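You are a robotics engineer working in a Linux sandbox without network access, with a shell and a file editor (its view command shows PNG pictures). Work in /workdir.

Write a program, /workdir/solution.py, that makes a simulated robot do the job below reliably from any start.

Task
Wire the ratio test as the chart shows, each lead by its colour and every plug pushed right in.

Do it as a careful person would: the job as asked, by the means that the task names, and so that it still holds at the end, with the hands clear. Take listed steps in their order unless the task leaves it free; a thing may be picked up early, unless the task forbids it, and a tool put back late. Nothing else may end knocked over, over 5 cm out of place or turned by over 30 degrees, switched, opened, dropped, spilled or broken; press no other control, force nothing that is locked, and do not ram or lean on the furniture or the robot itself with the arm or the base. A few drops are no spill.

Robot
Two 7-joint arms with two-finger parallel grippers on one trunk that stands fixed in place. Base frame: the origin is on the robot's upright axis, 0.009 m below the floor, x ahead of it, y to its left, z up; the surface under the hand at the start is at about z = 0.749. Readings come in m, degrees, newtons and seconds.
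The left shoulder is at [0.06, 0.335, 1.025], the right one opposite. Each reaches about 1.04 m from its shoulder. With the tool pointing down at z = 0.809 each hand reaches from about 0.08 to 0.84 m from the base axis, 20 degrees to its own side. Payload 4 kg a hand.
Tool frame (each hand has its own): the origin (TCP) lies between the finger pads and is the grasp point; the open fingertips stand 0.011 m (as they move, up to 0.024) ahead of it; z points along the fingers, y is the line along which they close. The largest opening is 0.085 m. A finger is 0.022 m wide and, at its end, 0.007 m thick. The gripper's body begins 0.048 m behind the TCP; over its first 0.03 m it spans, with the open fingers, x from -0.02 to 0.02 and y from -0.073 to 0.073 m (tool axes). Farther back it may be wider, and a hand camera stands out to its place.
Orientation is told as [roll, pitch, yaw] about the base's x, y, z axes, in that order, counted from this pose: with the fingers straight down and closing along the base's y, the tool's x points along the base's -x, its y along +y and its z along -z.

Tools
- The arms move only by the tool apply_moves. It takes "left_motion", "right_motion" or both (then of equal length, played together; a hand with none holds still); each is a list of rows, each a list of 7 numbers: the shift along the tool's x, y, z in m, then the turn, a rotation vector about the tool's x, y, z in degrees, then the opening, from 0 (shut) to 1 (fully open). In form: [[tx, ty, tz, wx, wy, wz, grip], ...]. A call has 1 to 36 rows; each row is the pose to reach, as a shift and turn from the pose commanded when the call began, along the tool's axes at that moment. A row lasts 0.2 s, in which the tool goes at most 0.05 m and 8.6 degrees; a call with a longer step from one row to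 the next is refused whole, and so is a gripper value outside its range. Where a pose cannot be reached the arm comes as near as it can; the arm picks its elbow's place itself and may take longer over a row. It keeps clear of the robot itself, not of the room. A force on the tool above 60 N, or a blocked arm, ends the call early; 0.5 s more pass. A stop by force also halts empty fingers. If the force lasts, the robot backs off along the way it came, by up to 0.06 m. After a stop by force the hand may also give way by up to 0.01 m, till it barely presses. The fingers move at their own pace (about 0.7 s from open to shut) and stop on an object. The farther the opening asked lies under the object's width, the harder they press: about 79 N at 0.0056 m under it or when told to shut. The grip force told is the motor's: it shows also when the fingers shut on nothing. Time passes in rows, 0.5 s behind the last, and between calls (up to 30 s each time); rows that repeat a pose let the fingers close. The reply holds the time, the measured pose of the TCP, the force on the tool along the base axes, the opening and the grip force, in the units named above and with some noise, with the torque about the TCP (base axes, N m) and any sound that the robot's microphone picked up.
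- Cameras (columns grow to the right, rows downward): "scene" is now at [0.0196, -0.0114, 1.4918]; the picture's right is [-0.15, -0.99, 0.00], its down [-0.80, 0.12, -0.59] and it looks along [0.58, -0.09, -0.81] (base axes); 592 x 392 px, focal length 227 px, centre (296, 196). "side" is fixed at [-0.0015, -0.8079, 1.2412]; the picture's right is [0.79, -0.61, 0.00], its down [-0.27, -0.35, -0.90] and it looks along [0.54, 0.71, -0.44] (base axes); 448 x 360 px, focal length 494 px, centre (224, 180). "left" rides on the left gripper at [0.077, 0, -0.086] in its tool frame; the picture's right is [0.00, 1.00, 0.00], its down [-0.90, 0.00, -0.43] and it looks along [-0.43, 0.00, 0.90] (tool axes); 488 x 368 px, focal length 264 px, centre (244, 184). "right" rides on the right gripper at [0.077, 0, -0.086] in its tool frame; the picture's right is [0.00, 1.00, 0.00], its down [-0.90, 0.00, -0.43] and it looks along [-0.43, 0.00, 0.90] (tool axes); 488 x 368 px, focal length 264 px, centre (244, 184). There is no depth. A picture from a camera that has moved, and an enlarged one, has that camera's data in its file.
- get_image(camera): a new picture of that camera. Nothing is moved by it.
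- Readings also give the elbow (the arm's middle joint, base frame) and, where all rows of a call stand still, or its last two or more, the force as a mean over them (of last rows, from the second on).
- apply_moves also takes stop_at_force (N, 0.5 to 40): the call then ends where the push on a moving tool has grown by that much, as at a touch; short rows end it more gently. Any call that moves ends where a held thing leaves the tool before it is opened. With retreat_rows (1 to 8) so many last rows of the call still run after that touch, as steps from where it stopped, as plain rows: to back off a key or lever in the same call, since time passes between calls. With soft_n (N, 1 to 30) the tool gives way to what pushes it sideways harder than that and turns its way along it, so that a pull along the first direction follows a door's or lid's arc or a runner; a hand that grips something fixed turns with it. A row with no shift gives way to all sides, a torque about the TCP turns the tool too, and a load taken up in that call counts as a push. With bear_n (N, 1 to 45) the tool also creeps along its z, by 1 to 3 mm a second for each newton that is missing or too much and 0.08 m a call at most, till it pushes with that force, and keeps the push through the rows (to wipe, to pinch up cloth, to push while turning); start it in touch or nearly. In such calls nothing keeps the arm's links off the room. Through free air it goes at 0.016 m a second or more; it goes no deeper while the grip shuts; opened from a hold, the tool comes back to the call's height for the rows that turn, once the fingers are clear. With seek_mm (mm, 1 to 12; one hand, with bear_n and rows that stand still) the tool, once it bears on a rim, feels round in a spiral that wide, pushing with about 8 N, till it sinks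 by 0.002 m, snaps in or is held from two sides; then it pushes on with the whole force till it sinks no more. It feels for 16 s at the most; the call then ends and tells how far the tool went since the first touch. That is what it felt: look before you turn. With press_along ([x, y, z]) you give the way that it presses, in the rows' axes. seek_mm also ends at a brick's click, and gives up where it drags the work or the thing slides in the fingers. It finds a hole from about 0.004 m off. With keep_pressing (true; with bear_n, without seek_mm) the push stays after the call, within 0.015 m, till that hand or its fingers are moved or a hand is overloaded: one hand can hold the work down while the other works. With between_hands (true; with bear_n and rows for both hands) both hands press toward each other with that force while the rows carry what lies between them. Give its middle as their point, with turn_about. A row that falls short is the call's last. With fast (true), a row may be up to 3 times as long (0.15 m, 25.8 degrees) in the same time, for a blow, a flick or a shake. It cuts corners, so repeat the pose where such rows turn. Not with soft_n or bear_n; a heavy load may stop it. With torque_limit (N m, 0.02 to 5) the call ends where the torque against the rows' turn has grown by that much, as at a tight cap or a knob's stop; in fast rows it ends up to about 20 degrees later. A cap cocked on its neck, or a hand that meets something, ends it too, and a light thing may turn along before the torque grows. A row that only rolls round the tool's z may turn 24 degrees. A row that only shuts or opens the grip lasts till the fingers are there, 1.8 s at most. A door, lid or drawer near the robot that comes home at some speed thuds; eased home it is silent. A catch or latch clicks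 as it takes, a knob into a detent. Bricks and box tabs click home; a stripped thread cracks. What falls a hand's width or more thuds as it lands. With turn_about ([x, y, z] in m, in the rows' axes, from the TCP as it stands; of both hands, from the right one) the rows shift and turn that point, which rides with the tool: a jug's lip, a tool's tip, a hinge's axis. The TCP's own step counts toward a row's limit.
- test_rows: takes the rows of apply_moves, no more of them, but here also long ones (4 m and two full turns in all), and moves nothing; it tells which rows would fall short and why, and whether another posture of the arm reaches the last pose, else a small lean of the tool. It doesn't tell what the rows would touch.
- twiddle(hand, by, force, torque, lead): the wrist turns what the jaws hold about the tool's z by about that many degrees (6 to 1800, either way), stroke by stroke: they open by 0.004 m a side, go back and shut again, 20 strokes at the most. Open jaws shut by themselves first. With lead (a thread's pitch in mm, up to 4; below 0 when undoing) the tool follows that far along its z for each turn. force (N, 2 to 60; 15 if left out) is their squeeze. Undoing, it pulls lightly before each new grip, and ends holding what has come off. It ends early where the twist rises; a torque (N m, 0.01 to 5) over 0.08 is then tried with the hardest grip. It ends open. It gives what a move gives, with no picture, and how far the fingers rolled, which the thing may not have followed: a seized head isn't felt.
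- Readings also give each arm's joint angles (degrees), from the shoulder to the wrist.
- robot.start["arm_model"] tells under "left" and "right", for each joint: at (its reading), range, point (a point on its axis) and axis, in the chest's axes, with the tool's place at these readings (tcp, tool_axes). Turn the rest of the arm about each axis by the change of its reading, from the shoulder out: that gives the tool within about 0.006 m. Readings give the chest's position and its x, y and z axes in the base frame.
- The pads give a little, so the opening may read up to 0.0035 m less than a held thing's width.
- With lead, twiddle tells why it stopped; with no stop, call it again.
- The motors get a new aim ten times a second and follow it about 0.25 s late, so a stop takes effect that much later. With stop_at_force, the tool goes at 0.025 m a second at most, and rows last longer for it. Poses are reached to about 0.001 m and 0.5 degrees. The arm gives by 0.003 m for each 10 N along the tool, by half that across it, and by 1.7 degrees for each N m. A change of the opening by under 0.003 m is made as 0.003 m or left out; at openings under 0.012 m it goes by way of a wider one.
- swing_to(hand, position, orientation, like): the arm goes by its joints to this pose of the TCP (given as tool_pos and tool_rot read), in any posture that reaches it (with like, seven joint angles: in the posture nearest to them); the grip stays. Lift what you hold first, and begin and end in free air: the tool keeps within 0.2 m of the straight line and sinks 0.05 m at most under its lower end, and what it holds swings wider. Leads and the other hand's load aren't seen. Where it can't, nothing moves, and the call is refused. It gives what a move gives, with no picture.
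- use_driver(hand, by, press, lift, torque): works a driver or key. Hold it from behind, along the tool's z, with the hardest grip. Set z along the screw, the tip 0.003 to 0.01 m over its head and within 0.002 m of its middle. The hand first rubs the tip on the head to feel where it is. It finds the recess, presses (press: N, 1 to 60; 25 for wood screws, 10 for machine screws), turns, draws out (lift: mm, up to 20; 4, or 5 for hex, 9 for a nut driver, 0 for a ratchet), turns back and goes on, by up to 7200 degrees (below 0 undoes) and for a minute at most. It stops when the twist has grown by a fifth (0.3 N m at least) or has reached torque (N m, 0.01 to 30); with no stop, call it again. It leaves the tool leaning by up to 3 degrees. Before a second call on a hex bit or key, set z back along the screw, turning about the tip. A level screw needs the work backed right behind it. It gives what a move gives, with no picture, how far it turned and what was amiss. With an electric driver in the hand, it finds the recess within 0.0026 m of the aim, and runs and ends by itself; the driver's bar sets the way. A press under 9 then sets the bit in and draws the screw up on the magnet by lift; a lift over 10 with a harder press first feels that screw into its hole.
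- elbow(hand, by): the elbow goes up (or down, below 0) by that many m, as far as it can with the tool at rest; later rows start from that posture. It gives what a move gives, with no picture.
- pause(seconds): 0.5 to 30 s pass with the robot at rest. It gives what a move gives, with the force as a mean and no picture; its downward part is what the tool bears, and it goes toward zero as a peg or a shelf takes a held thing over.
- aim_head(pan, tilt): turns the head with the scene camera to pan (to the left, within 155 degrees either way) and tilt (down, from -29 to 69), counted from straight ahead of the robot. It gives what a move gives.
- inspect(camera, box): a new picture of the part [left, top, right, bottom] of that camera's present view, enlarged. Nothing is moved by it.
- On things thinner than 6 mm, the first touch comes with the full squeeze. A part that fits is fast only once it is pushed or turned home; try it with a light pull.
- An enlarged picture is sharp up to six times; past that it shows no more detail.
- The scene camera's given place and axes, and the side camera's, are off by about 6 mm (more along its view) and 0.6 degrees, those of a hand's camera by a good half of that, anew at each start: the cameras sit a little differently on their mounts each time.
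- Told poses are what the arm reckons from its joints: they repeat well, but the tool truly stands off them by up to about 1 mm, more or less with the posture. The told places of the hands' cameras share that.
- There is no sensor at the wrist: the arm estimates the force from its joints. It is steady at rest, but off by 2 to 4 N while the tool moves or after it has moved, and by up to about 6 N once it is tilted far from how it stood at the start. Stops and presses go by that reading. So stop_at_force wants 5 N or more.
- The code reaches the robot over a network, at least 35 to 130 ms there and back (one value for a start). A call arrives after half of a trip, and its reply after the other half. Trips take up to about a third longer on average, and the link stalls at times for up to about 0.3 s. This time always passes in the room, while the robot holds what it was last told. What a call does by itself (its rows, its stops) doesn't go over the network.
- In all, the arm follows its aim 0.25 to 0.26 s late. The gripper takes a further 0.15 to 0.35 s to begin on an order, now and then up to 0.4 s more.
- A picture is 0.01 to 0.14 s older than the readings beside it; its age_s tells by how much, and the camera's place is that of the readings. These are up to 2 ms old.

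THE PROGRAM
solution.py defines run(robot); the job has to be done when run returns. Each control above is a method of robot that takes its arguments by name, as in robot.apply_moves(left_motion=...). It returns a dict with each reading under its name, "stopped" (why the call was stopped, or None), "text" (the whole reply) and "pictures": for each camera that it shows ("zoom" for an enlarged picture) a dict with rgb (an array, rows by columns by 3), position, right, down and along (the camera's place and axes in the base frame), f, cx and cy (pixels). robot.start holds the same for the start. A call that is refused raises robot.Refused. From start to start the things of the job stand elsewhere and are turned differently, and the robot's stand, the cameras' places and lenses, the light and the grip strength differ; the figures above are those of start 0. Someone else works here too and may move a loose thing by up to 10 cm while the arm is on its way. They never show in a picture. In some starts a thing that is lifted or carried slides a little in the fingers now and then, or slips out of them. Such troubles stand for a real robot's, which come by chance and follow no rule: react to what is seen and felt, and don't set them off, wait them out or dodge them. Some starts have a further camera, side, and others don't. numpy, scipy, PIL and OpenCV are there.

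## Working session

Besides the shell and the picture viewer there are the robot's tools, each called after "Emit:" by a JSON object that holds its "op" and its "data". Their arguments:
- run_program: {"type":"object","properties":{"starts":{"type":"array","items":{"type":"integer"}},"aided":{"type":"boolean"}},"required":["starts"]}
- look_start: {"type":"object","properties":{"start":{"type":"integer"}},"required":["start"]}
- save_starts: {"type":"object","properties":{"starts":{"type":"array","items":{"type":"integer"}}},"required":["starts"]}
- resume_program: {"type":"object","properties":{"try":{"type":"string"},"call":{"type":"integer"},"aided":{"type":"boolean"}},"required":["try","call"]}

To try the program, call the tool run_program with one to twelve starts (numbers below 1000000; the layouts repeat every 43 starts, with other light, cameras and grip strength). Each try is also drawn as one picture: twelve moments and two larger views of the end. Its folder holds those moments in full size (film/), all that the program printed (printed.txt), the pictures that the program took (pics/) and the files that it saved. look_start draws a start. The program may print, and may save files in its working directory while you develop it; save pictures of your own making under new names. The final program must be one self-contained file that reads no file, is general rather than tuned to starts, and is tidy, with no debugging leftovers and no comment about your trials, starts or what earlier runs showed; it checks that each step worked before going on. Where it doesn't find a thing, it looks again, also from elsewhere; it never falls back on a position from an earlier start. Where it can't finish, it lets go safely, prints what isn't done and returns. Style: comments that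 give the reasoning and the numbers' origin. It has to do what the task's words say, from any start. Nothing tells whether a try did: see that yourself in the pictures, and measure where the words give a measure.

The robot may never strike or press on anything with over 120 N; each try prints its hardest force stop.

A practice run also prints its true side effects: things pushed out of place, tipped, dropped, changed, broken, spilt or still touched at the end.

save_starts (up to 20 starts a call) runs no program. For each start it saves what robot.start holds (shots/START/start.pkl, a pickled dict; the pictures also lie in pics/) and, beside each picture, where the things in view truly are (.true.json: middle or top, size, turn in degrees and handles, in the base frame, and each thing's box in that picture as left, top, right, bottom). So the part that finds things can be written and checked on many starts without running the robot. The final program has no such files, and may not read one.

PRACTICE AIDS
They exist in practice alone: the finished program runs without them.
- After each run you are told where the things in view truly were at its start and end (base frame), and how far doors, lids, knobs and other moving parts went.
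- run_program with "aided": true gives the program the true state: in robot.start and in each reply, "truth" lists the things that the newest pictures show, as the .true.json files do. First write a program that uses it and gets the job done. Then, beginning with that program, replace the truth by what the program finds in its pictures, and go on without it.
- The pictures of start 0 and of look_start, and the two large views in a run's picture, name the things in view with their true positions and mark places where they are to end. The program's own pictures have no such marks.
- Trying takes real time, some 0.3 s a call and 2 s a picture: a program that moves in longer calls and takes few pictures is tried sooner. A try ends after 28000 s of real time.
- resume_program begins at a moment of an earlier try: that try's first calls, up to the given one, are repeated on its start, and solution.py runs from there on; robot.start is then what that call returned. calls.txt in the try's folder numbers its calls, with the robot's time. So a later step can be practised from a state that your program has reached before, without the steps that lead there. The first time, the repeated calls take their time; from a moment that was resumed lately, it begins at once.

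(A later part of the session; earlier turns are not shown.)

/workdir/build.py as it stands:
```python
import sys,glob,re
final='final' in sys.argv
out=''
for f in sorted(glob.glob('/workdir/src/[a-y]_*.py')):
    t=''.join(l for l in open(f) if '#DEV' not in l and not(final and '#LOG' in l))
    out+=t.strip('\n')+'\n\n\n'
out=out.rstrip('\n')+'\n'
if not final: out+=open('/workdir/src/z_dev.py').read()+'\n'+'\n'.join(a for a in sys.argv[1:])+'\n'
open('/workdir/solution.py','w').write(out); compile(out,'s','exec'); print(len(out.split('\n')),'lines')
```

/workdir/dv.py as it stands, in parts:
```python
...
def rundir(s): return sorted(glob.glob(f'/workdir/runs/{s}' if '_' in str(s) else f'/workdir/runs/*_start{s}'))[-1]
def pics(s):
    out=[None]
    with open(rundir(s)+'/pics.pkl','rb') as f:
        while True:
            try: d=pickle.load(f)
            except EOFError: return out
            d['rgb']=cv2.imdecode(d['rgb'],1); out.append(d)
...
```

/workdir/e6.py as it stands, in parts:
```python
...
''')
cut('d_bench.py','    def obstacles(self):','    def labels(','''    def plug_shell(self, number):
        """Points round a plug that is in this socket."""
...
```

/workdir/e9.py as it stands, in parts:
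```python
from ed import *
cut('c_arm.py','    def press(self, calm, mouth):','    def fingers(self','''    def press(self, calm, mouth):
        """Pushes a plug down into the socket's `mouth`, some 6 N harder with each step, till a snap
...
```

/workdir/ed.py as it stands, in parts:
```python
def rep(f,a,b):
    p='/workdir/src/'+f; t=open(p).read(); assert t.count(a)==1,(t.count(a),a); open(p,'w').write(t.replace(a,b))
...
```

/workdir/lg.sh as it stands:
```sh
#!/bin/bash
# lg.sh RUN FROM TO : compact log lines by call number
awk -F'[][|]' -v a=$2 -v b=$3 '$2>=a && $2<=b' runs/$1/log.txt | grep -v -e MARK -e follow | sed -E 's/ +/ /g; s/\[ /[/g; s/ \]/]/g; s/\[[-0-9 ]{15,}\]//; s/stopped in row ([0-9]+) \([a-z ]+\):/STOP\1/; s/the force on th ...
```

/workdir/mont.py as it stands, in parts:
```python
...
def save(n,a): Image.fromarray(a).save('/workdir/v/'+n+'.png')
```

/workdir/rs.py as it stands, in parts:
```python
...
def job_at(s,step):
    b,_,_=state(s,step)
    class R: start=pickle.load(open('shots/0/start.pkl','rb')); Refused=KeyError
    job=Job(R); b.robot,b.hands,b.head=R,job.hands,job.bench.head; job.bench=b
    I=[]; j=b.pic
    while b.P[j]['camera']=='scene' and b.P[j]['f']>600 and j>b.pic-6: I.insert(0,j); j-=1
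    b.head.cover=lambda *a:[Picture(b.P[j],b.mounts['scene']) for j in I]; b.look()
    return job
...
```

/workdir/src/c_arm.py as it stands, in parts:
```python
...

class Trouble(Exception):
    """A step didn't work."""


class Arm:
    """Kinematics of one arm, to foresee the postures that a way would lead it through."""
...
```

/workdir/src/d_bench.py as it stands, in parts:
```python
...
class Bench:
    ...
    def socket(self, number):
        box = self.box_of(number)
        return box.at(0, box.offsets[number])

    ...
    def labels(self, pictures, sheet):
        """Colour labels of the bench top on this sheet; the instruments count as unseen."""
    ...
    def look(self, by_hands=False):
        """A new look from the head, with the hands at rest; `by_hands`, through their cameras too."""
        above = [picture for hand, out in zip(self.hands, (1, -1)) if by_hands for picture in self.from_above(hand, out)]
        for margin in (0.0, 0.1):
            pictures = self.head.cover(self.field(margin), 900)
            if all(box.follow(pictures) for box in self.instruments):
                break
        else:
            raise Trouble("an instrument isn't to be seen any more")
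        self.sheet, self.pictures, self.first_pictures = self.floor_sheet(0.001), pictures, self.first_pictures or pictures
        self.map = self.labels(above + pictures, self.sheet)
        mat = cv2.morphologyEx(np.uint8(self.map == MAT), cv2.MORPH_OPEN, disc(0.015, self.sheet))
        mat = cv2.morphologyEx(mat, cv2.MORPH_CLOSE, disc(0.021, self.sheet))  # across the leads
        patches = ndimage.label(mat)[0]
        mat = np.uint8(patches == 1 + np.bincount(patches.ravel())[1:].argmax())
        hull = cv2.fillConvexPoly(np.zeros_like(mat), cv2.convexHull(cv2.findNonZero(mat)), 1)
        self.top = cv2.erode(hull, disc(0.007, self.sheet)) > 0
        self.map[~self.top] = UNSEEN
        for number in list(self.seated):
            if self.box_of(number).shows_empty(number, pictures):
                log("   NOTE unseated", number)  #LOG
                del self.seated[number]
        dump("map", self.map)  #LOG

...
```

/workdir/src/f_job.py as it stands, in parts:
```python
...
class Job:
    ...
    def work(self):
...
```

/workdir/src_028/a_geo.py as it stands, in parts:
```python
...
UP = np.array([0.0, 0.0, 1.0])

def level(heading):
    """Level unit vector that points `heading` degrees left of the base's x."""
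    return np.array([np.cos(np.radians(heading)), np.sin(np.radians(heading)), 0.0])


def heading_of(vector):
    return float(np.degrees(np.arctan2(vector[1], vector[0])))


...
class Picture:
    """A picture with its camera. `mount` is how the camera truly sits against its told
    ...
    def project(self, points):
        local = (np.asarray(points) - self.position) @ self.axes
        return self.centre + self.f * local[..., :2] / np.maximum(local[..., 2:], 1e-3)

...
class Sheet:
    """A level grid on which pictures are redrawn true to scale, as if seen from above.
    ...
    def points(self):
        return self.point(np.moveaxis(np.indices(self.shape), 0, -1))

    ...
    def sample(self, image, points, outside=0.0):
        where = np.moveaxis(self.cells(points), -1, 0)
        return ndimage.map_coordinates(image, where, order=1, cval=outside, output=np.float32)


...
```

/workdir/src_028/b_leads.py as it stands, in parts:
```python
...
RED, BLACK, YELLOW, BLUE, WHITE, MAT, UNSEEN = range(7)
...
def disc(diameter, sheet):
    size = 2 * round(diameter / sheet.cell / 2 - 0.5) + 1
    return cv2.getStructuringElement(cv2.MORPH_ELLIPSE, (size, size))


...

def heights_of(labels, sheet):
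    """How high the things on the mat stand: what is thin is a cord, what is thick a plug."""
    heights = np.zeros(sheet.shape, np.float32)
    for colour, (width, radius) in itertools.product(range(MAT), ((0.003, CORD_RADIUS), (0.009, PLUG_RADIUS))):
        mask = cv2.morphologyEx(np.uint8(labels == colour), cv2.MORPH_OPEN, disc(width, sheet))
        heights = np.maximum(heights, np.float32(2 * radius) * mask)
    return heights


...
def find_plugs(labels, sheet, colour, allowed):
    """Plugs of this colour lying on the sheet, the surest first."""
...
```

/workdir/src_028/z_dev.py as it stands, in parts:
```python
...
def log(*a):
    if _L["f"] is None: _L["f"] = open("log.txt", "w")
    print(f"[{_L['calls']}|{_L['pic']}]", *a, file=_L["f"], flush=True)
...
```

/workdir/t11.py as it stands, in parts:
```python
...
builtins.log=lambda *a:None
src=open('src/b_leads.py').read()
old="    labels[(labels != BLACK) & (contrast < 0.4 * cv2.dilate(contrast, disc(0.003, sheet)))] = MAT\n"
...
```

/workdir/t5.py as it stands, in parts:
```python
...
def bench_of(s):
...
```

View /workdir/v/b.png

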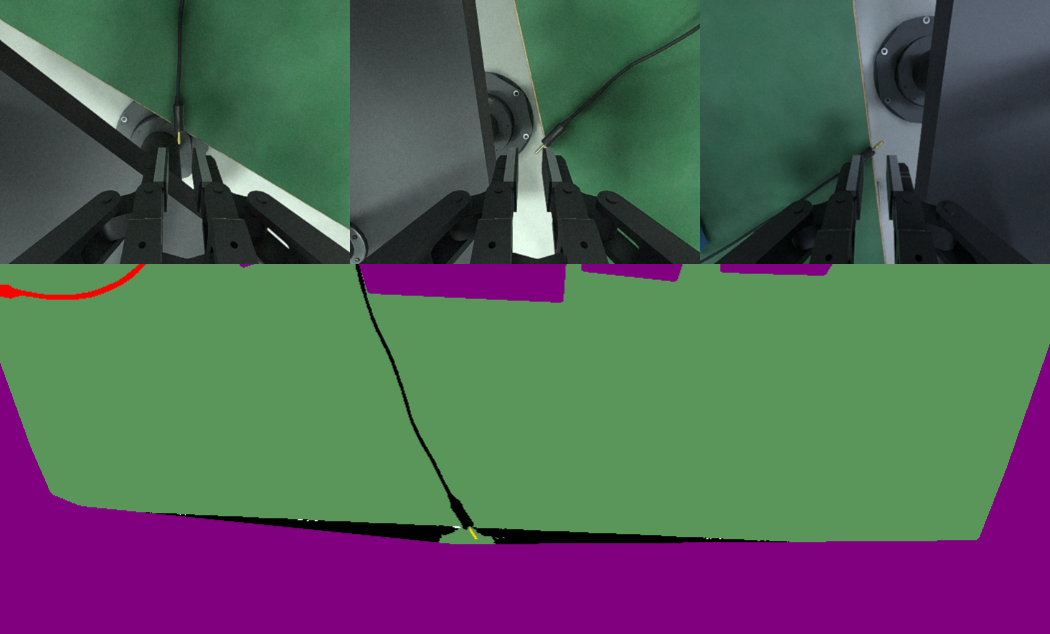

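View /workdir/v/a.png

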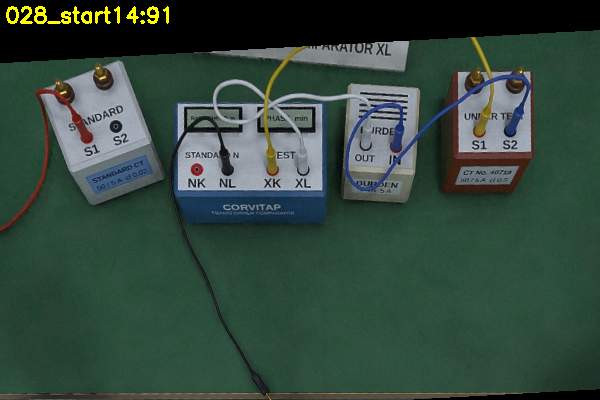

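```bash
cd /workdir && python3 - <<'E'
from ed import *
rep('d_bench.py','''        mat = cv2.morphologyEx(np.uint8(self.map == MAT), cv2.MORPH_OPEN, disc(0.015, self.sheet))
        mat = cv2.morphologyEx(mat, cv2.MORPH_CLOSE, disc(0.021, self.sheet))  # across the leads
        patches = ndimage.label(mat)[0]
        mat = np.uint8(patches == 1 + np.bincount(patches.ravel())[1:].argmax())
        hull = cv2.fillConvexPoly(np.zeros_like(mat), cv2.convexHull(cv2.findNonZero(mat)), 1)
        self.top = cv2.erode(hull, disc(0.007, self.sheet)) > 0
''','''        self.top = bench_top(self.map, self.sheet)
''')
rep('b_leads.py','''def heights_of(labels, sheet):''','''def bench_top(labels, sheet):
    """The cells that lie on the bench: within the outline of the largest patch of mat. Its front
    edge is straight; what bulges out there is floor that looks green beside an overhanging pin."""
    mat = cv2.morphologyEx(np.uint8(labels == MAT), cv2.MORPH_OPEN, disc(0.015, sheet))
    patches, count = ndimage.label(cv2.morphologyEx(mat, cv2.MORPH_CLOSE, disc(0.021, sheet)))  # across the leads
    if count == 0:
        raise Trouble("the bench mat isn't in view")
    rows = np.arange(sheet.shape[0])[:, None]
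    mat = patches == 1 + np.bincount(patches.ravel())[1:].argmax()
    mat = np.uint8(mat & (rows <= ndimage.median_filter((mat * rows).max(axis=0), round(0.25 / sheet.cell))))
    hull = cv2.fillConvexPoly(np.zeros_like(mat), cv2.convexHull(cv2.findNonZero(mat)), 1)
    return cv2.erode(hull, disc(0.007, sheet)) > 0


def heights_of(labels, sheet):''')
rep('c_arm.py','''class Trouble(Exception):
    """A step didn't work."""


''','')
rep('a_geo.py','''def level(heading):''','''class Trouble(Exception):
    """A step didn't work."""


def level(heading):''')
E
python3 - <<'E'
from rs import *
job=job_at('028_start14',10); b=job.bench
print([(p.place.round(3),round(p.heading),round(p.score,2)) for p in find_plugs(b.map,b.sheet,BLACK,b.top)])
pl=find_plugs(b.map,b.sheet,BLACK,b.top)[0]
sheet=Sheet(pl.place,40,0.14,0.14,0.0005); L=b.labels([Picture(b.P[92],b.mounts['right'])],sheet); L[b.sheet.sample(b.top,sheet.points())<.5]=UNSEEN
print([(p.place.round(3),round(p.heading),round(p.score,2)) for p in find_plugs(L,sheet,BLACK,np.linalg.norm(sheet.points()-pl.place,axis=-1)<.03)],(b.map==BLACK).sum())
E
python3 hv.py 2 028_start24:108,116
```

```text
[(array([0.247, 0.13 , 0.744]), -137, 0.59)]
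[(array([0.247, 0.13 , 0.744]), -140, 0.55)] 1345
```

View /workdir/v/a.png

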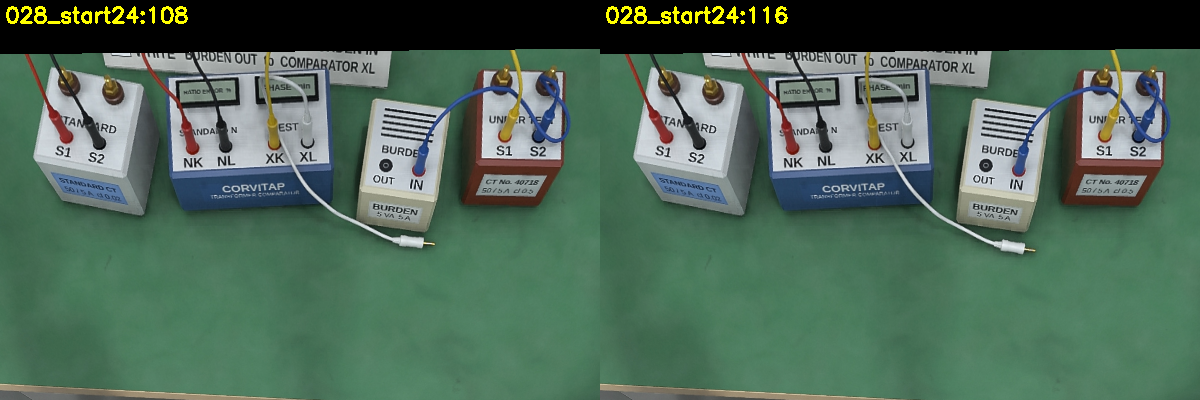

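```bash
cd /workdir && python3 build.py; rm -rf src_029; cp -r src src_029
```

```text
1891 lines
```

Emit:
{"op": "run_program", "data": {"starts": [26,43,44,45,46,47,48,49,50,51]}}

```text
start 26: the program ran to its end; ended at 1137 s after 832 calls; force stops 0; side effects: none; picture: runs/029_start26/film.png
truly, at the start (base frame, m): red lead middle [0.35, -0.049, 0.743]; red plug middle [0.328, 0.176, 0.746], turned 6.0 degrees; red plug middle [0.366, -0.274, 0.747], turned -176.0 degrees; black lead middle [0.292, 0.149, 0.743]; black plug middle [0.293, 0.353, 0.747], turned -30.0 degrees; black plug middle [0.275, -0.047, 0.747], turned -41.0 degrees; yellow lead middle [0.381, -0.027, 0.743]; yellow plug middle [0.386, 0.215, 0.747], turned -2.0 degrees; yellow plug middle [0.431, -0.254, 0.747], turned 31.0 degrees; blue lead middle [0.339, 0.108, 0.744]; blue plug middle [0.369, 0.33, 0.747], turned -6.0 degrees; blue plug middle [0.297, -0.111, 0.746], turned 172.0 degrees; white lead middle [0.423, 0.051, 0.743]; white plug middle [0.428, 0.216, 0.747], turned 2.0 degrees; white plug middle [0.444, -0.139, 0.747], turned 7.0 degrees; standard transformer middle [0.526, 0.269, 0.789], turned -75.0 degrees
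truly, at the end (base frame, m): red lead middle [0.479, 0.186, 0.832]; red plug middle [0.498, 0.282, 0.827], turned 59.0 degrees; red plug middle [0.479, 0.143, 0.818], turned -155.0 degrees; black lead middle [0.508, 0.124, 0.853]; black plug middle [0.481, 0.104, 0.818], turned 139.0 degrees; black plug middle [0.508, 0.244, 0.827], turned 129.0 degrees; yellow lead middle [0.523, -0.086, 0.856]; yellow plug middle [0.485, 0.046, 0.818], turned 6.0 degrees; yellow plug middle [0.55, -0.223, 0.827], turned -179.0 degrees; blue lead middle [0.525, -0.143, 0.84]; blue plug middle [0.503, -0.122, 0.818], turned -4.0 degrees; blue plug middle [0.541, -0.261, 0.827], turned 38.0 degrees; white lead middle [0.506, 0.01, 0.85]; white plug middle [0.488, 0.007, 0.818], turned 3.0 degrees; white plug middle [0.499, -0.083, 0.818], turned 64.0 degrees; rating plate middle [0.484, 0.762, 0.759], turned -88.0 degrees
steps 16

start 43: the program ran to its end; ended at 871 s after 647 calls; force stops 0; side effects: none; picture: runs/029_start43/film.png
truly, at the start (base frame, m): red lead middle [0.46, -0.194, 0.752]; red plug middle [0.543, 0.014, 0.755], turned 150.0 degrees; red plug middle [0.398, -0.41, 0.755], turned -19.0 degrees; black lead middle [0.417, -0.045, 0.751]; black plug middle [0.528, 0.144, 0.755], turned -27.0 degrees; black plug middle [0.369, -0.253, 0.755], turned -165.0 degrees; yellow lead middle [0.533, -0.073, 0.752]; yellow plug middle [0.651, 0.135, 0.755], turned 162.0 degrees; yellow plug middle [0.469, -0.302, 0.755], turned -3.0 degrees; blue lead middle [0.466, -0.111, 0.76]; blue plug middle [0.542, 0.097, 0.754], turned 161.0 degrees; blue plug middle [0.398, -0.324, 0.754], turned -16.0 degrees; white lead middle [0.524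, -0.127, 0.751]; white plug middle [0.57, 0.058, 0.755], turned 2.0 degrees; white plug middle [0.483, -0.326, 0.755], turned 169.0 degrees; burden box middle [0.627, -0.276, 0.782], turned -94.0 degrees
truly, at the end (base frame, m): red lead middle [0.732, 0.075, 0.859]; red plug middle [0.74, 0.108, 0.839], turned -28.0 degrees; red plug middle [0.655, -0.016, 0.827], turned -169.0 degrees; black lead middle [0.676, -0.024, 0.848]; black plug middle [0.735, 0.068, 0.837], turned -165.0 degrees; black plug middle [0.652, -0.055, 0.831], turned 151.0 degrees; yellow lead middle [0.652, -0.268, 0.901]; yellow plug middle [0.645, -0.114, 0.828], turned -36.0 degrees; yellow plug middle [0.556, -0.399, 0.837], turned -147.0 degrees; blue lead middle [0.601, -0.396, 0.876]; blue plug middle [0.6, -0.294, 0.828], turned 172.0 degrees; blue plug middle [0.541, -0.437, 0.837], turned -165.0 degrees; white lead middle [0.642, -0.153, 0.878]; white plug middle [0.603, -0.255, 0.827], turned -82.0 degrees; white plug middle [0.641, -0.154, 0.827], turned 165.0 degrees; transformer under test middle [0.572, -0.427, 0.798], turned -111.0 degrees
steps 11

start 44: the program ran to its end; ended at 1133 s after 791 calls; force stops 0; side effects: none; picture: runs/029_start44/film.png
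truly, at the start (base frame, m): red lead middle [0.403, -0.06, 0.74]; red plug middle [0.482, 0.153, 0.742], turned -101.0 degrees; red plug middle [0.334, -0.277, 0.74], turned -18.0 degrees; black lead middle [0.445, 0.115, 0.737]; black plug middle [0.539, 0.322, 0.74], turned 156.0 degrees; black plug middle [0.355, -0.094, 0.74], turned -24.0 degrees; yellow lead middle [0.51, -0.126, 0.74]; yellow plug middle [0.472, 0.102, 0.74], turned 8.0 degrees; yellow plug middle [0.464, -0.35, 0.74], turned 142.0 degrees; blue lead middle [0.437, 0.051, 0.74]; blue plug middle [0.48, 0.264, 0.74], turned -22.0 degrees; blue plug middle [0.432, -0.17, 0.74], turned -165.0 degrees; white lead middle [0.506, -0.037, 0.738]; white plug middle [0.546, 0.167, 0.74], turned -12.0 degrees; white plug middle [0.458, -0.238, 0.74], turned 166.0 degrees; standard transformer middle [0.652, 0.234, 0.785], turned -103.0 degrees
truly, at the end (base frame, m): red lead middle [0.635, 0.152, 0.842]; red plug middle [0.631, 0.26, 0.826], turned -144.0 degrees; red plug middle [0.607, 0.104, 0.816], turned -146.0 degrees; black lead middle [0.602, 0.12, 0.935]; black plug middle [0.622, 0.219, 0.825], turned -60.0 degrees; black plug middle [0.597, 0.063, 0.816], turned -172.0 degrees; yellow lead middle [0.605, -0.147, 0.864]; yellow plug middle [0.589, -0.289, 0.826], turned -60.0 degrees; yellow plug middle [0.583, 0.004, 0.816], turned -149.0 degrees; blue lead middle [0.553, -0.201, 0.871]; blue plug middle [0.578, -0.329, 0.826], turned 39.0 degrees; blue plug middle [0.577, -0.18, 0.816], turned -172.0 degrees; white lead middle [0.59, -0.131, 0.839]; white plug middle [0.573, -0.037, 0.816], turned 111.0 degrees; white plug middle [0.577, -0.139, 0.816], turned 147.0 degrees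; resistor board middle [0.429, -0.796, 0.741], turned -100.0 degrees
steps 14

start 45: the program ran to its end; ended at 1027 s after 731 calls; force stops 0; side effects: none; picture: runs/029_start45/film.png
truly, at the start (base frame, m): red lead middle [0.487, -0.108, 0.745]; red plug middle [0.481, 0.109, 0.747], turned -173.0 degrees; red plug middle [0.405, -0.304, 0.747], turned 149.0 degrees; black lead middle [0.402, -0.071, 0.743]; black plug middle [0.445, 0.144, 0.747], turned -177.0 degrees; black plug middle [0.324, -0.277, 0.747], turned -16.0 degrees; yellow lead middle [0.496, -0.109, 0.743]; yellow plug middle [0.526, 0.108, 0.747], turned -140.0 degrees; yellow plug middle [0.425, -0.333, 0.747], turned -11.0 degrees; blue lead middle [0.436, -0.095, 0.743]; blue plug middle [0.467, 0.119, 0.747], turned -14.0 degrees; blue plug middle [0.359, -0.291, 0.747], turned -37.0 degrees; white lead middle [0.535, -0.136, 0.743]; white plug middle [0.583, 0.037, 0.747], turned -143.0 degrees; white plug middle [0.535, -0.317, 0.747], turned 37.0 degrees; standard transformer middle [0.73, 0.135, 0.791], turned -74.0 degrees
truly, at the end (base frame, m): red lead middle [0.688, 0.072, 0.815]; red plug middle [0.701, 0.147, 0.83], turned -53.0 degrees; red plug middle [0.653, 0.003, 0.821], turned 176.0 degrees; black lead middle [0.694, 0.057, 0.842]; black plug middle [0.712, 0.108, 0.83], turned -8.0 degrees; black plug middle [0.645, -0.037, 0.821], turned -171.0 degrees; yellow lead middle [0.607, -0.211, 0.858]; yellow plug middle [0.569, -0.388, 0.83], turned -157.0 degrees; yellow plug middle [0.633, -0.097, 0.82], turned 166.0 degrees; blue lead middle [0.633, -0.388, 0.917]; blue plug middle [0.605, -0.288, 0.82], turned -33.0 degrees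; blue plug middle [0.56, -0.428, 0.83], turned -127.0 degrees; white lead middle [0.637, -0.141, 0.879]; white plug middle [0.616, -0.249, 0.821], turned -71.0 degrees; white plug middle [0.625, -0.136, 0.82], turned 165.0 degrees; transformer under test middle [0.589, -0.413, 0.791], turned -102.0 degrees
steps 13

start 46: the program ran to its end; ended at 1009 s after 728 calls; force stops 0; side effects: none; picture: runs/029_start46/film.png
truly, at the start (base frame, m): red lead middle [0.458, -0.102, 0.735]; red plug middle [0.425, 0.112, 0.737], turned 178.0 degrees; red plug middle [0.436, -0.306, 0.737], turned -35.0 degrees; black lead middle [0.313, -0.108, 0.734]; black plug middle [0.391, 0.101, 0.737], turned -25.0 degrees; black plug middle [0.258, -0.313, 0.737], turned -166.0 degrees; yellow lead middle [0.433, -0.085, 0.734]; yellow plug middle [0.535, 0.138, 0.737], turned -20.0 degrees; yellow plug middle [0.387, -0.307, 0.737], turned -156.0 degrees; blue lead middle [0.355, -0.003, 0.733]; blue plug middle [0.41, 0.208, 0.737], turned 171.0 degrees; blue plug middle [0.332, -0.224, 0.737], turned -4.0 degrees; white lead middle [0.474, -0.016, 0.733]; white plug middle [0.529, 0.164, 0.737], turned 155.0 degrees; white plug middle [0.442, -0.207, 0.737], turned -42.0 degrees; transformer under test middle [0.533, -0.368, 0.782], turned -103.0 degrees
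truly, at the end (base frame, m): red lead middle [0.631, 0.088, 0.929]; red plug middle [0.603, 0.175, 0.822], turned -106.0 degrees; red plug middle [0.602, 0.029, 0.812], turned -33.0 degrees; black lead middle [0.602, 0.021, 0.841]; black plug middle [0.592, 0.135, 0.822], turned 32.0 degrees; black plug middle [0.595, -0.011, 0.812], turned -162.0 degrees; yellow lead middle [0.536, -0.246, 0.845]; yellow plug middle [0.585, -0.071, 0.812], turned 151.0 degrees; yellow plug middle [0.513, -0.342, 0.822], turned 115.0 degrees; blue lead middle [0.577, -0.353, 0.856]; blue plug middle [0.523, -0.248, 0.812], turned -50.0 degrees; blue plug middle [0.504, -0.382, 0.821], turned -171.0 degrees; white lead middle [0.538, -0.161, 0.919]; white plug middle [0.578, -0.112, 0.812], turned -31.0 degrees; white plug middle [0.531, -0.208, 0.812], turned -91.0 degrees; transformer under test middle [0.533, -0.368, 0.782], turned -103.0 degrees
steps 12

start 47: the program ran to its end; ended at 1008 s after 725 calls; force stops 0; side effects: none; picture: runs/029_start47/film.png
truly, at the start (base frame, m): red lead middle [0.585, -0.015, 0.744]; red plug middle [0.68, 0.19, 0.748], turned 142.0 degrees; red plug middle [0.535, -0.237, 0.748], turned -11.0 degrees; black lead middle [0.376, -0.036, 0.744]; black plug middle [0.422, 0.161, 0.748], turned -33.0 degrees; black plug middle [0.319, -0.229, 0.748], turned -31.0 degrees; yellow lead middle [0.476, -0.062, 0.744]; yellow plug middle [0.538, 0.174, 0.748], turned -16.0 degrees; yellow plug middle [0.401, -0.287, 0.748], turned -177.0 degrees; blue lead middle [0.449, 0.086, 0.744]; blue plug middle [0.486, 0.31, 0.748], turned -9.0 degrees; blue plug middle [0.411, -0.138, 0.748], turned -10.0 degrees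; white lead middle [0.529, -0.137, 0.744]; white plug middle [0.576, 0.062, 0.748], turned -12.0 degrees; white plug middle [0.468, -0.33, 0.748], turned 168.0 degrees; burden box middle [0.609, -0.22, 0.776], turned -104.0 degrees
truly, at the end (base frame, m): red lead middle [0.758, 0.076, 0.922]; red plug middle [0.731, 0.169, 0.834], turned -173.0 degrees; red plug middle [0.685, 0.029, 0.824], turned 2.0 degrees; black lead middle [0.728, 0.014, 0.924]; black plug middle [0.671, -0.011, 0.825], turned 137.0 degrees; yellow lead middle [0.617, -0.215, 0.857]; yellow plug middle [0.649, -0.068, 0.824], turned -11.0 degrees; yellow plug middle [0.57, -0.348, 0.834], turned 160.0 degrees; blue lead middle [0.577, -0.274, 0.859]; blue plug middle [0.579, -0.234, 0.824], turned -30.0 degrees; blue plug middle [0.557, -0.387, 0.834], turned 14.0 degrees; white lead middle [0.665, -0.176, 0.904]; white plug middle [0.635, -0.107, 0.824], turned -42.0 degrees; white plug middle [0.589, -0.194, 0.824], turned 158.0 degrees; resistor board middle [0.395, -0.848, 0.749], turned -105.0 degrees; transformer under test middle [0.588, -0.376, 0.793], turned -109.0 degrees
steps 12

start 48: the program ran to its end; ended at 1027 s after 751 calls; force stops 0; side effects: none; picture: runs/029_start48/film.png
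truly, at the start (base frame, m): red lead middle [0.4, -0.111, 0.745]; red plug middle [0.416, 0.114, 0.748], turned -3.0 degrees; red plug middle [0.385, -0.337, 0.748], turned -5.0 degrees; black lead middle [0.334, -0.034, 0.744]; black plug middle [0.346, 0.164, 0.748], turned -48.0 degrees; black plug middle [0.303, -0.231, 0.748], turned -40.0 degrees; yellow lead middle [0.455, -0.123, 0.744]; yellow plug middle [0.454, 0.121, 0.748], turned -174.0 degrees; yellow plug middle [0.45, -0.359, 0.748], turned -11.0 degrees; blue lead middle [0.391, -0.015, 0.745]; blue plug middle [0.418, 0.209, 0.748], turned -10.0 degrees; blue plug middle [0.367, -0.239, 0.748], turned 174.0 degrees; white lead middle [0.484, -0.034, 0.744]; white plug middle [0.505, 0.172, 0.748], turned -6.0 degrees; white plug middle [0.462, -0.241, 0.748], turned -6.0 degrees; transformer under test middle [0.556, -0.363, 0.793], turned -91.0 degrees
truly, at the end (base frame, m): red lead middle [0.674, 0.116, 0.865]; red plug middle [0.614, 0.2, 0.833], turned 29.0 degrees; red plug middle [0.592, 0.043, 0.824], turned -128.0 degrees; black lead middle [0.588, 0.141, 0.851]; black plug middle [0.582, 0.003, 0.824], turned -33.0 degrees; black plug middle [0.61, 0.158, 0.834], turned -147.0 degrees; yellow lead middle [0.546, -0.2, 0.838]; yellow plug middle [0.569, -0.058, 0.824], turned 1.0 degrees; yellow plug middle [0.53, -0.342, 0.834], turned -121.0 degrees; blue lead middle [0.531, -0.323, 0.84]; blue plug middle [0.579, -0.239, 0.823], turned -51.0 degrees; blue plug middle [0.529, -0.383, 0.834], turned -94.0 degrees; white lead middle [0.585, -0.1, 0.87]; white plug middle [0.56, -0.098, 0.824], turned -33.0 degrees; white plug middle [0.591, -0.199, 0.824], turned 54.0 degrees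; rating plate middle [0.626, 0.649, 0.759], turned -95.0 degrees
steps 12

start 49: the program ran to its end; ended at 976 s after 706 calls; force stops 0; side effects: none; picture: runs/029_start49/film.png
truly, at the start (base frame, m): red lead middle [0.485, 0.039, 0.74]; red plug middle [0.469, 0.261, 0.744], turned -1.0 degrees; red plug middle [0.481, -0.181, 0.744], turned -16.0 degrees; black lead middle [0.374, 0.031, 0.738]; black plug middle [0.366, 0.213, 0.744], turned 139.0 degrees; black plug middle [0.422, -0.167, 0.744], turned -5.0 degrees; yellow lead middle [0.508, 0.024, 0.74]; yellow plug middle [0.507, 0.264, 0.744], turned 0.0 degrees; yellow plug middle [0.531, -0.215, 0.744], turned 8.0 degrees; blue lead middle [0.412, 0.079, 0.74]; blue plug middle [0.383, 0.301, 0.744], turned 11.0 degrees; blue plug middle [0.443, -0.145, 0.744], turned 5.0 degrees; white lead middle [0.529, 0.076, 0.74]; white plug middle [0.535, 0.274, 0.744], turned -2.0 degrees; white plug middle [0.59, -0.113, 0.744], turned 32.0 degrees; transformer under test middle [0.663, -0.216, 0.789], turned -86.0 degrees
truly, at the end (base frame, m): red lead middle [0.627, 0.196, 0.842]; red plug middle [0.617, 0.317, 0.83], turned 50.0 degrees; red plug middle [0.621, 0.168, 0.82], turned -144.0 degrees; black lead middle [0.623, 0.257, 0.86]; black plug middle [0.622, 0.276, 0.83], turned 2.0 degrees; black plug middle [0.629, 0.127, 0.82], turned -150.0 degrees; yellow lead middle [0.658, -0.062, 0.874]; yellow plug middle [0.641, 0.067, 0.82], turned 4.0 degrees; yellow plug middle [0.635, -0.197, 0.83], turned -162.0 degrees; blue lead middle [0.684, -0.157, 0.843]; blue plug middle [0.655, -0.108, 0.82], turned -19.0 degrees; blue plug middle [0.638, -0.239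, 0.83], turned -79.0 degrees; white lead middle [0.661, 0.039, 0.85]; white plug middle [0.65, 0.025, 0.82], turned -4.0 degrees; white plug middle [0.657, -0.066, 0.82], turned 157.0 degrees; resistor board middle [0.646, -0.74, 0.745], turned -87.0 degrees
steps 13

start 50: the program ran to its end; ended at 987 s after 698 calls; force stops 0; side effects: none; picture: runs/029_start50/film.png
truly, at the start (base frame, m): red lead middle [0.493, -0.034, 0.743]; red plug middle [0.419, 0.179, 0.746], turned -96.0 degrees; red plug middle [0.547, -0.254, 0.746], turned 13.0 degrees; black lead middle [0.45, 0.067, 0.742]; black plug middle [0.444, 0.292, 0.746], turned 1.0 degrees; black plug middle [0.456, -0.159, 0.746], turned 2.0 degrees; yellow lead middle [0.573, 0.027, 0.742]; yellow plug middle [0.563, 0.272, 0.746], turned 2.0 degrees; yellow plug middle [0.583, -0.219, 0.746], turned 2.0 degrees; blue lead middle [0.42, 0.101, 0.743]; blue plug middle [0.319, 0.292, 0.746], turned 22.0 degrees; blue plug middle [0.491, -0.11, 0.746], turned 15.0 degrees; white lead middle [0.537, 0.028, 0.743]; white plug middle [0.554, 0.221, 0.746], turned 171.0 degrees; white plug middle [0.621, -0.143, 0.746], turned 36.0 degrees; standard transformer middle [0.65, 0.321, 0.789], turned -66.0 degrees
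truly, at the end (base frame, m): red lead middle [0.66, 0.27, 0.927]; red plug middle [0.619, 0.329, 0.827], turned -80.0 degrees; red plug middle [0.614, 0.191, 0.818], turned -135.0 degrees; black lead middle [0.672, 0.221, 0.926]; black plug middle [0.636, 0.293, 0.827], turned -43.0 degrees; black plug middle [0.617, 0.152, 0.818], turned -138.0 degrees; yellow lead middle [0.707, -0.043, 0.902]; yellow plug middle [0.692, -0.177, 0.827], turned 47.0 degrees; yellow plug middle [0.621, 0.094, 0.818], turned -141.0 degrees; blue lead middle [0.676, -0.087, 0.858]; blue plug middle [0.685, -0.081, 0.818], turned 12.0 degrees; blue plug middle [0.695, -0.217, 0.827], turned 162.0 degrees; white lead middle [0.654, 0.062, 0.884]; white plug middle [0.674, -0.043, 0.818], turned -29.0 degrees; white plug middle [0.624, 0.054, 0.818], turned -147.0 degrees; rating plate middle [0.508, 0.802, 0.759], turned -79.0 degrees
steps 12

start 51: the program ran to its end; ended at 1011 s after 704 calls; force stops 0; side effects: none; picture: runs/029_start51/film.png
truly, at the start (base frame, m): red lead middle [0.391, -0.095, 0.743]; red plug middle [0.349, 0.113, 0.744], turned 30.0 degrees; red plug middle [0.356, -0.31, 0.744], turned -179.0 degrees; black lead middle [0.263, 0.039, 0.741]; black plug middle [0.295, 0.246, 0.744], turned -27.0 degrees; black plug middle [0.261, -0.164, 0.744], turned -133.0 degrees; yellow lead middle [0.396, -0.088, 0.741]; yellow plug middle [0.456, 0.144, 0.745], turned -76.0 degrees; yellow plug middle [0.403, -0.314, 0.744], turned -144.0 degrees; blue lead middle [0.331, -0.072, 0.74]; blue plug middle [0.323, 0.128, 0.744], turned -17.0 degrees; blue plug middle [0.284, -0.255, 0.744], turned -37.0 degrees; white lead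 middle [0.425, -0.024, 0.742]; white plug middle [0.408, 0.154, 0.745], turned -17.0 degrees; white plug middle [0.442, -0.205, 0.746], turned -103.0 degrees; standard transformer middle [0.554, 0.221, 0.788], turned -103.0 degrees
truly, at the end (base frame, m): red lead middle [0.512, 0.116, 0.84]; red plug middle [0.534, 0.247, 0.829], turned -32.0 degrees; red plug middle [0.52, 0.085, 0.818], turned -178.0 degrees; black lead middle [0.586, 0.137, 0.863]; black plug middle [0.524, 0.207, 0.828], turned 5.0 degrees; black plug middle [0.516, 0.044, 0.818], turned 156.0 degrees; yellow lead middle [0.571, -0.161, 0.879]; yellow plug middle [0.51, -0.015, 0.818], turned -23.0 degrees; yellow plug middle [0.514, -0.303, 0.828], turned -103.0 degrees; blue lead middle [0.515, -0.227, 0.841]; blue plug middle [0.49, -0.192, 0.82], turned -24.0 degrees; blue plug middle [0.524, -0.342, 0.828], turned 107.0 degrees; white lead middle [0.554, -0.106, 0.885]; white plug middle [0.506, -0.056, 0.818], turned -7.0 degrees; white plug middle [0.498, -0.152, 0.818], turned -102.0 degrees; rating plate middle [0.5, 0.697, 0.756], turned -89.0 degrees
steps 11
```

```bash
cd /workdir; python3 sm.py 029_start43:0:12 029_start51:0:12 | grep -e "==" -e "black 3" -e "red 0" -e "blue 7" | cut -c1-220; for s in 43 51; do grep " home " runs/029_start$s/log.txt | awk '{printf "%s %s; ",$1,$3}'; echo; done; grep -h " felt " runs/029_*/log.txt | awk '{printf "%s ",$4}'; echo; for d in runs/029_*; do grep -E "touch \S+ 0.01" $d/log.txt | awk '{print $3}' | sort -n | awk '{a[NR]=$1} END{printf "%s ",a[int((NR+1)/2)]}'; done
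```

```text
== 029_start43 11
0 92|25 black 3 r 1.0 [0.37 -0.25] [104 -15 0.] -6 n[2 -0] 0 0.75 t-0.8/124 h[0,2,-4] -ring @-0.8 h[-1,2,-4] sunk 10.3 home 16.9!
2 210|39 red 0 l -22.0 [0.47 0.02] [28 -15 0.] -7 n[0 1] 3 0.76 t-1.1/116 h[1,1,6] @-1.5 h[-1,0,6] sunk 5.7 home 15.8!
5 374|60 blue 7 r -20.4 [0.51 -0.24] [312 -15 8.] -28 n[2 -1] 0 0.87 t-1.4/116 h[-1,2,-1] @1.3 h[0,3,-2] sunk 10.5 home 16.2!
== 029_start51 11
0 110|25 blue 7 l 1.0 [0.32 0.12] [253 -15 0.] -34 n[1 0] 0 0.81 t1.1/125 h[1,3,-2] @-0.4 h[0,3,-2] sunk 5.4 home 16.5!
4 304|51 red 0 l -22.0 [0.38 0.11] [303 -15 0.] -54 n[1 1] -2 0.75 t-0.5/118 h[0,2,-3] @0.2 h[0,2,-3] sunk 4.8 home 15.4!
9 574|86 black 3 Hl 7.0 [0.26 -0.16] [136 -15 0.] -6 n[-0 0] 0 0.7 t-0.3/125 hoist [ 0.31 -0.06] h[0,2,-3] @0.8 h[1,1,5] sunk 0.2 sunk 5.6 home 17.0!
[131|28] 16.9; [197|35] 16.6; [252|42] 15.8; [311|49] 17.8; [361|56] 16.5; [406|63] 16.2; [455|70] 16.1; [526|82] 16.0; [580|89] 16.7; [631|96] 16.1; 
[151|28] 16.5; [236|40] 16.2; [288|47] 16.3; [341|54] 15.4; [392|61] 16.7; [442|68] 16.3; [506|75] 16.4; [559|82] 16.9; [635|89] 17.0; [690|96] 16.5; 
4.5 4.6 1.6 0.6 0.4 0.0 0.2 0.8 0.9 0.7 -1.4 -0.1 1.1 1.8 1.8 
-0.0 -0.8 -0.9 -0.0 -0.0 -0.5 -1.5 -0.1 -0.9 -0.3 
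```

```bash
cd /workdir && cat fd.py; ./lg.sh 029_start43 122 133 130 | grep -v held; echo; ./lg.sh 029_start43 243 253 130 | grep -v held;  echo; ./lg.sh 029_start51 143 152 130 | grep -v held
```

```text
import glob,re,sys,numpy as np
from dv import rundir
def presses(s):
    L=open(rundir(s)+'/log.txt').read().split('\n'); out=[]
    def st(l):
        g=re.findall(r'\[([^\[\]|]*)\]',l); aim,err,F=(np.array(x.split(),float) for x in g[:3]); return aim+err*[1e-3,1e-3,1e-3,1,1,1],F
    for i,l in enumerate(L):
        if ' held ' in l and '[' in l[12:]: h=re.findall(r'\[([^\[\]|]*)\]',l)[0].split()
        if ' plan ' in l: pl=' '.join(l.split()[2:5])
        if ' sunk ' in l and float(l.split()[-1])>2.5:
            d0=float(l.split()[-1]); p0,F0=st(L[i-1]); calm=st(next(x for x in L[i-2::-1] if ' mv ' in x))[1]; o=[]; j=i+1
            while ' mv ' in L[j]:
                p,F=st(L[j]); o.append((d0+1e3*(p0[2]-p[2]),F-calm,'snap' in L[j],p-p0)); j+=1
            out.append((pl,h,d0,o[:-1],p0,o[-1]))
    return out
if __name__=='__main__':
  for s in sys.argv[1:]:
    print('==',s)
    for pl,h,d0,o,p0,e in presses(s): print(pl[:3]+pl[-4:],'t'+h[2],d0,' '.join('%.1f:%d%s'%(d,F[2],'!'*sn) for d,F,sn,_ in o),'lat',o[-1][1][:2].round().astype(int),(o[-1][3][:2]*1e3).round(1))
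[122|28] mv r 1 [0.65 -0.054 0.853 -5.77 79.223 0.] err [0.5 -0.5 -0.1 0. 0.1 0.3] F [-1. -3.4 2.4] 0.012  167.7
[123|28] mv r 1 [0.65 -0.054 0.853 -5.77 79.223 0.] err [-0.4 0.5 0.1 0.1 -0.5 -0.1] F [-0.7 -4.6 2.7] 0.012  168.5
[124|28] mv r 11 [0.649 -0.054 0.837 -5.688 78.701 -0.118] err [0.2 -0.3 2.5 -0.1 0.4 0.] F [0. -4.4 6.1] 0.012  171.2
[124|28] sunk 10.3
[125|28] mv r 2 [0.65 -0.054 0.835 -5.789 79.101 -0.113] err [-0. -0.1 2.7 -0. 0.2 0.] F [-3.3 -3.8 10.2] 0.012  172.2
[126|28] mv r 2 [0.649 -0.054 0.831 -5.785 78.901 -0.153] err [0.4 -0.3 6.9 -0.1 0.7 0.2] F [-3.9 -4.8 16.5] 0.012  173.1
[127|28] mv r 2 [0.648 -0.054 0.826 -5.671 78.401 -0.302] err [1.3 -0.3 9.7 -0.2 1.1 0.3] F [-3.8 -5.5 22.2] 0.012  174.1
[128|28] mv r 2 [0.648 -0.054 0.822 -5.564 78.002 -0.379] err [2.3 0.3 11.6 -0. 1.5 0.1] F [-2.5 -4.3 22.2] 0.012  snap 175.0
[129|28] mv r 2 [0.647 -0.054 0.817 -5.781 77.598 -0.183] err [2.6 0.1 16.1 0.1 1.8 0.2] F [-3.3 -4.7 27.7] 0.012  176.0
[130|28] mv r 2 [0.647 -0.054 0.813 -5.869 77.299 -0.315] err [3.3 0. 20.5 -0.1 2.4 0.4] F [-3.8 -5.7 34.3] 0.012  176.9
[131|28] mv r 5 [0.65 -0.054 0.833 -6.01 79.701 0.107] err [0. -0. -0.1 0. 0.1 -0.2] F [-0.8 -4.4 7.9] 0.012  178.5
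[131|28] home 16.9 True
[132|28] mv r 4 [0.65 -0.054 0.833 -5.991 79.801 -0.106] err [-0. -0. 0. 0. 0. -0.1] F [-2.4 -4.2 2.2] 0.0208  180.9
[133|28] mv r 8 [0.631 -0.052 0.876 -5.983 79.802 -0.195] err [-0.7 0.2 -2.7 0.1 -0.5 0.1] F [-2.2 -3.2 1.1] 0.0208  183.0

[243|42] mv l 2 [0.739 0.108 0.85 -7.307 69.2 0.036] err [0.3 -0.1 0.1 0.1 -0.2 0.] F [-2.1 0. 4.5] 0.0116  325.6
[244|42] mv l 2 [0.739 0.108 0.845 -7.4 69.4 -0.001] err [1. -0. 4.6 0.1 -0.2 -0.] F [-2.1 0. 9.4] 0.0116  326.6
[245|42] mv l 2 [0.738 0.108 0.841 -7.413 69.4 0.07] err [1.5 0. 9.1 0.2 0. -0.2] F [-2.3 -0.1 14.8] 0.0116  327.5
[246|42] mv l 2 [0.737 0.108 0.836 -7.538 69.2 0.211] err [2.2 0. 13.6 0.4 0.8 -0.4] F [-5. 1.8 21.] 0.0116  328.5
[247|42] mv l 14 [0.736 0.108 0.832 -7.675 68.399 0.418] err [5.5 -0.3 12. 0. 1.6 -0.6] F [2.8 -1.4 13.3] 0.0116  snap 331.8
[248|42] mv l 2 [0.736 0.108 0.827 -7.318 67.598 0.659] err [5.2 -0. 16.4 0.2 2.3 -0.8] F [0.3 -0.8 18.7] 0.0116  332.8
[249|42] mv l 2 [0.736 0.108 0.823 -7.549 66.898 0.832] err [5.5 -0. 21. 0.4 2.8 -0.7] F [-2.9 0.6 24.4] 0.0116  333.9
[250|42] mv l 2 [0.735 0.108 0.818 -7.724 66.397 0.694] err [6.3 -0.1 25.4 0.4 3.2 -0.6] F [-2.7 1.2 29.1] 0.0116  334.8
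[251|42] mv l 2 [0.735 0.108 0.814 -7.712 65.997 0.625] err [7.1 -0.3 29.9 0.2 3.7 -0.6] F [-3.5 1.8 34.7] 0.0116  335.8
[252|42] mv l 5 [0.742 0.108 0.844 -7.506 69.7 0.035] err [-0.1 0.1 0.5 0.1 0.2 -0.2] F [-1. -1.7 3.3] 0.0116  337.3
[252|42] home 15.8 True
[253|42] mv l 4 [0.742 0.108 0.844 -7.376 69.9 -0.137] err [-0.1 0.1 0.1 -0.1 0. -0.] F [1.7 -2.1 1.] 0.0204  339.3

[143|28] mv l 2 [0.487 -0.189 0.827 -33.527 77.6 0.255] err [0.5 -0.8 5.2 0. 0.1 -0.] F [-4.9 1.6 5.4] 0.0125  213.2
[144|28] mv l 2 [0.487 -0.189 0.822 -33.811 77.598 0.105] err [0.6 -0.7 8.5 -0. 0.6 0.1] F [-3.2 3.6 8.7] 0.0125  214.2
[145|28] mv l 2 [0.486 -0.188 0.818 -33.799 77.097 -0.015] err [1.1 -1. 12.4 0.1 0.9 -0.2] F [-5.3 5.4 15.] 0.0125  215.2
[146|28] mv l 2 [0.486 -0.188 0.813 -33.928 76.795 0.257] err [1.6 -1.7 16. -0.2 1.3 -0.5] F [-5.8 5.3 18.2] 0.0125  216.2
[147|28] mv l 14 [0.485 -0.187 0.809 -33.558 76.393 0.548] err [3.8 -4. 18.7 -0.2 2.3 -0.4] F [-2.5 0.1 19.4] 0.0125  219.6
[148|28] mv l 2 [0.485 -0.187 0.804 -33.652 75.393 0.475] err [3.9 -3.8 23.2 0. 3. -0.4] F [-3.7 2.9 23.3] 0.0125  220.6
[149|28] mv l 14 [0.485 -0.187 0.8 -33.855 74.693 0.498] err [4.3 -3.9 25. 0.3 3.1 -0.5] F [-4.2 4. 27.1] 0.0125  snap 224.0
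[150|28] mv l 2 [0.485 -0.186 0.795 -34.059 74.593 0.541] err [4.7 -4.5 29.4 0.1 3.1 -0.4] F [-5.3 4.5 33.2] 0.0125  225.0
[151|28] mv l 5 [0.489 -0.191 0.824 -33.914 77.701 0.128] err [0. -0.2 0. -0.4 -0.2 0.2] F [-3.4 1.1 -2.3] 0.0125  226.6
[151|28] home 16.5 True
[152|28] mv l 4 [0.489 -0.191 0.824 -34.336 77.504 0.325] err [-0.2 1.2 0.1 0.3 -0.2 -0.2] F [-3.6 3.3 -2.6] 0.0209  228.4
```

```bash
cd /workdir && cat > sv.py <<'E'
# sv.py RUN:socket ... : the socket's plug in every look, drawn on the vertical plane through the socket
from t5 import *
builtins.log=lambda *a:None
rows=[]
for a in sys.argv[1:]:
    s,n=a.split(':'); n=int(n); b=bench_of(s); P=pics(s); L=open(rundir(s)+'/log.txt').read(); ims=[]
    for i in map(int,re.findall(r'\|(\d+)\]    follow \(0, 1\)',L)):
        j=i
        while P[j]['camera']=='scene' and j>i-4:
            pic=Picture(P[j],b.mounts['scene']); c=b.socket(n); side=level(heading_of(c)-90)
            z,y=np.mgrid[0.05:-0.014:160j,-0.014:0.014:70j]; px=np.float32(pic.project(c+z[...,None]*UP+y[...,None]*side)); j-=1
            if px.min()>0 and (px.max((0,1))<pic.rgb.shape[1::-1]).all(): ims.append(cv2.remap(pic.rgb,px,None,cv2.INTER_CUBIC)); break
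    r=np.hstack(ims[:14]); rows.append(np.pad(r,((0,0),(0,980-r.shape[1]),(0,0))))
save('a',np.vstack(rows))
E
python3 sv.py 029_start43:3 029_start43:0 029_start51:7; python3 sm.py 029_start43:0:11 | cut -c1-28 | tr '\n' ';'
```

```text
== 029_start43 11;0 92|25 black 3 r 1.0 [0.37 ;1 144|32 red 2 Hr 8.0 [0.4 -;2 210|39 red 0 l -22.0 [0.47;3 264|46 blue 9 Hr 8.0 [0.4 ;4 325|53 black 1 l -22.0 [0.;5 374|60 blue 7 r -20.4 [0.5;6 419|67 yellow 4 l 3.6 [0.6;7 469|74 yellow 8 r -20.2 [0;8 493|79 yellow 8 r -20.0 [0;9 541|86 white 5 r 1.0 [0.48;10 593|93 white 6 l -17.8 [0;
```

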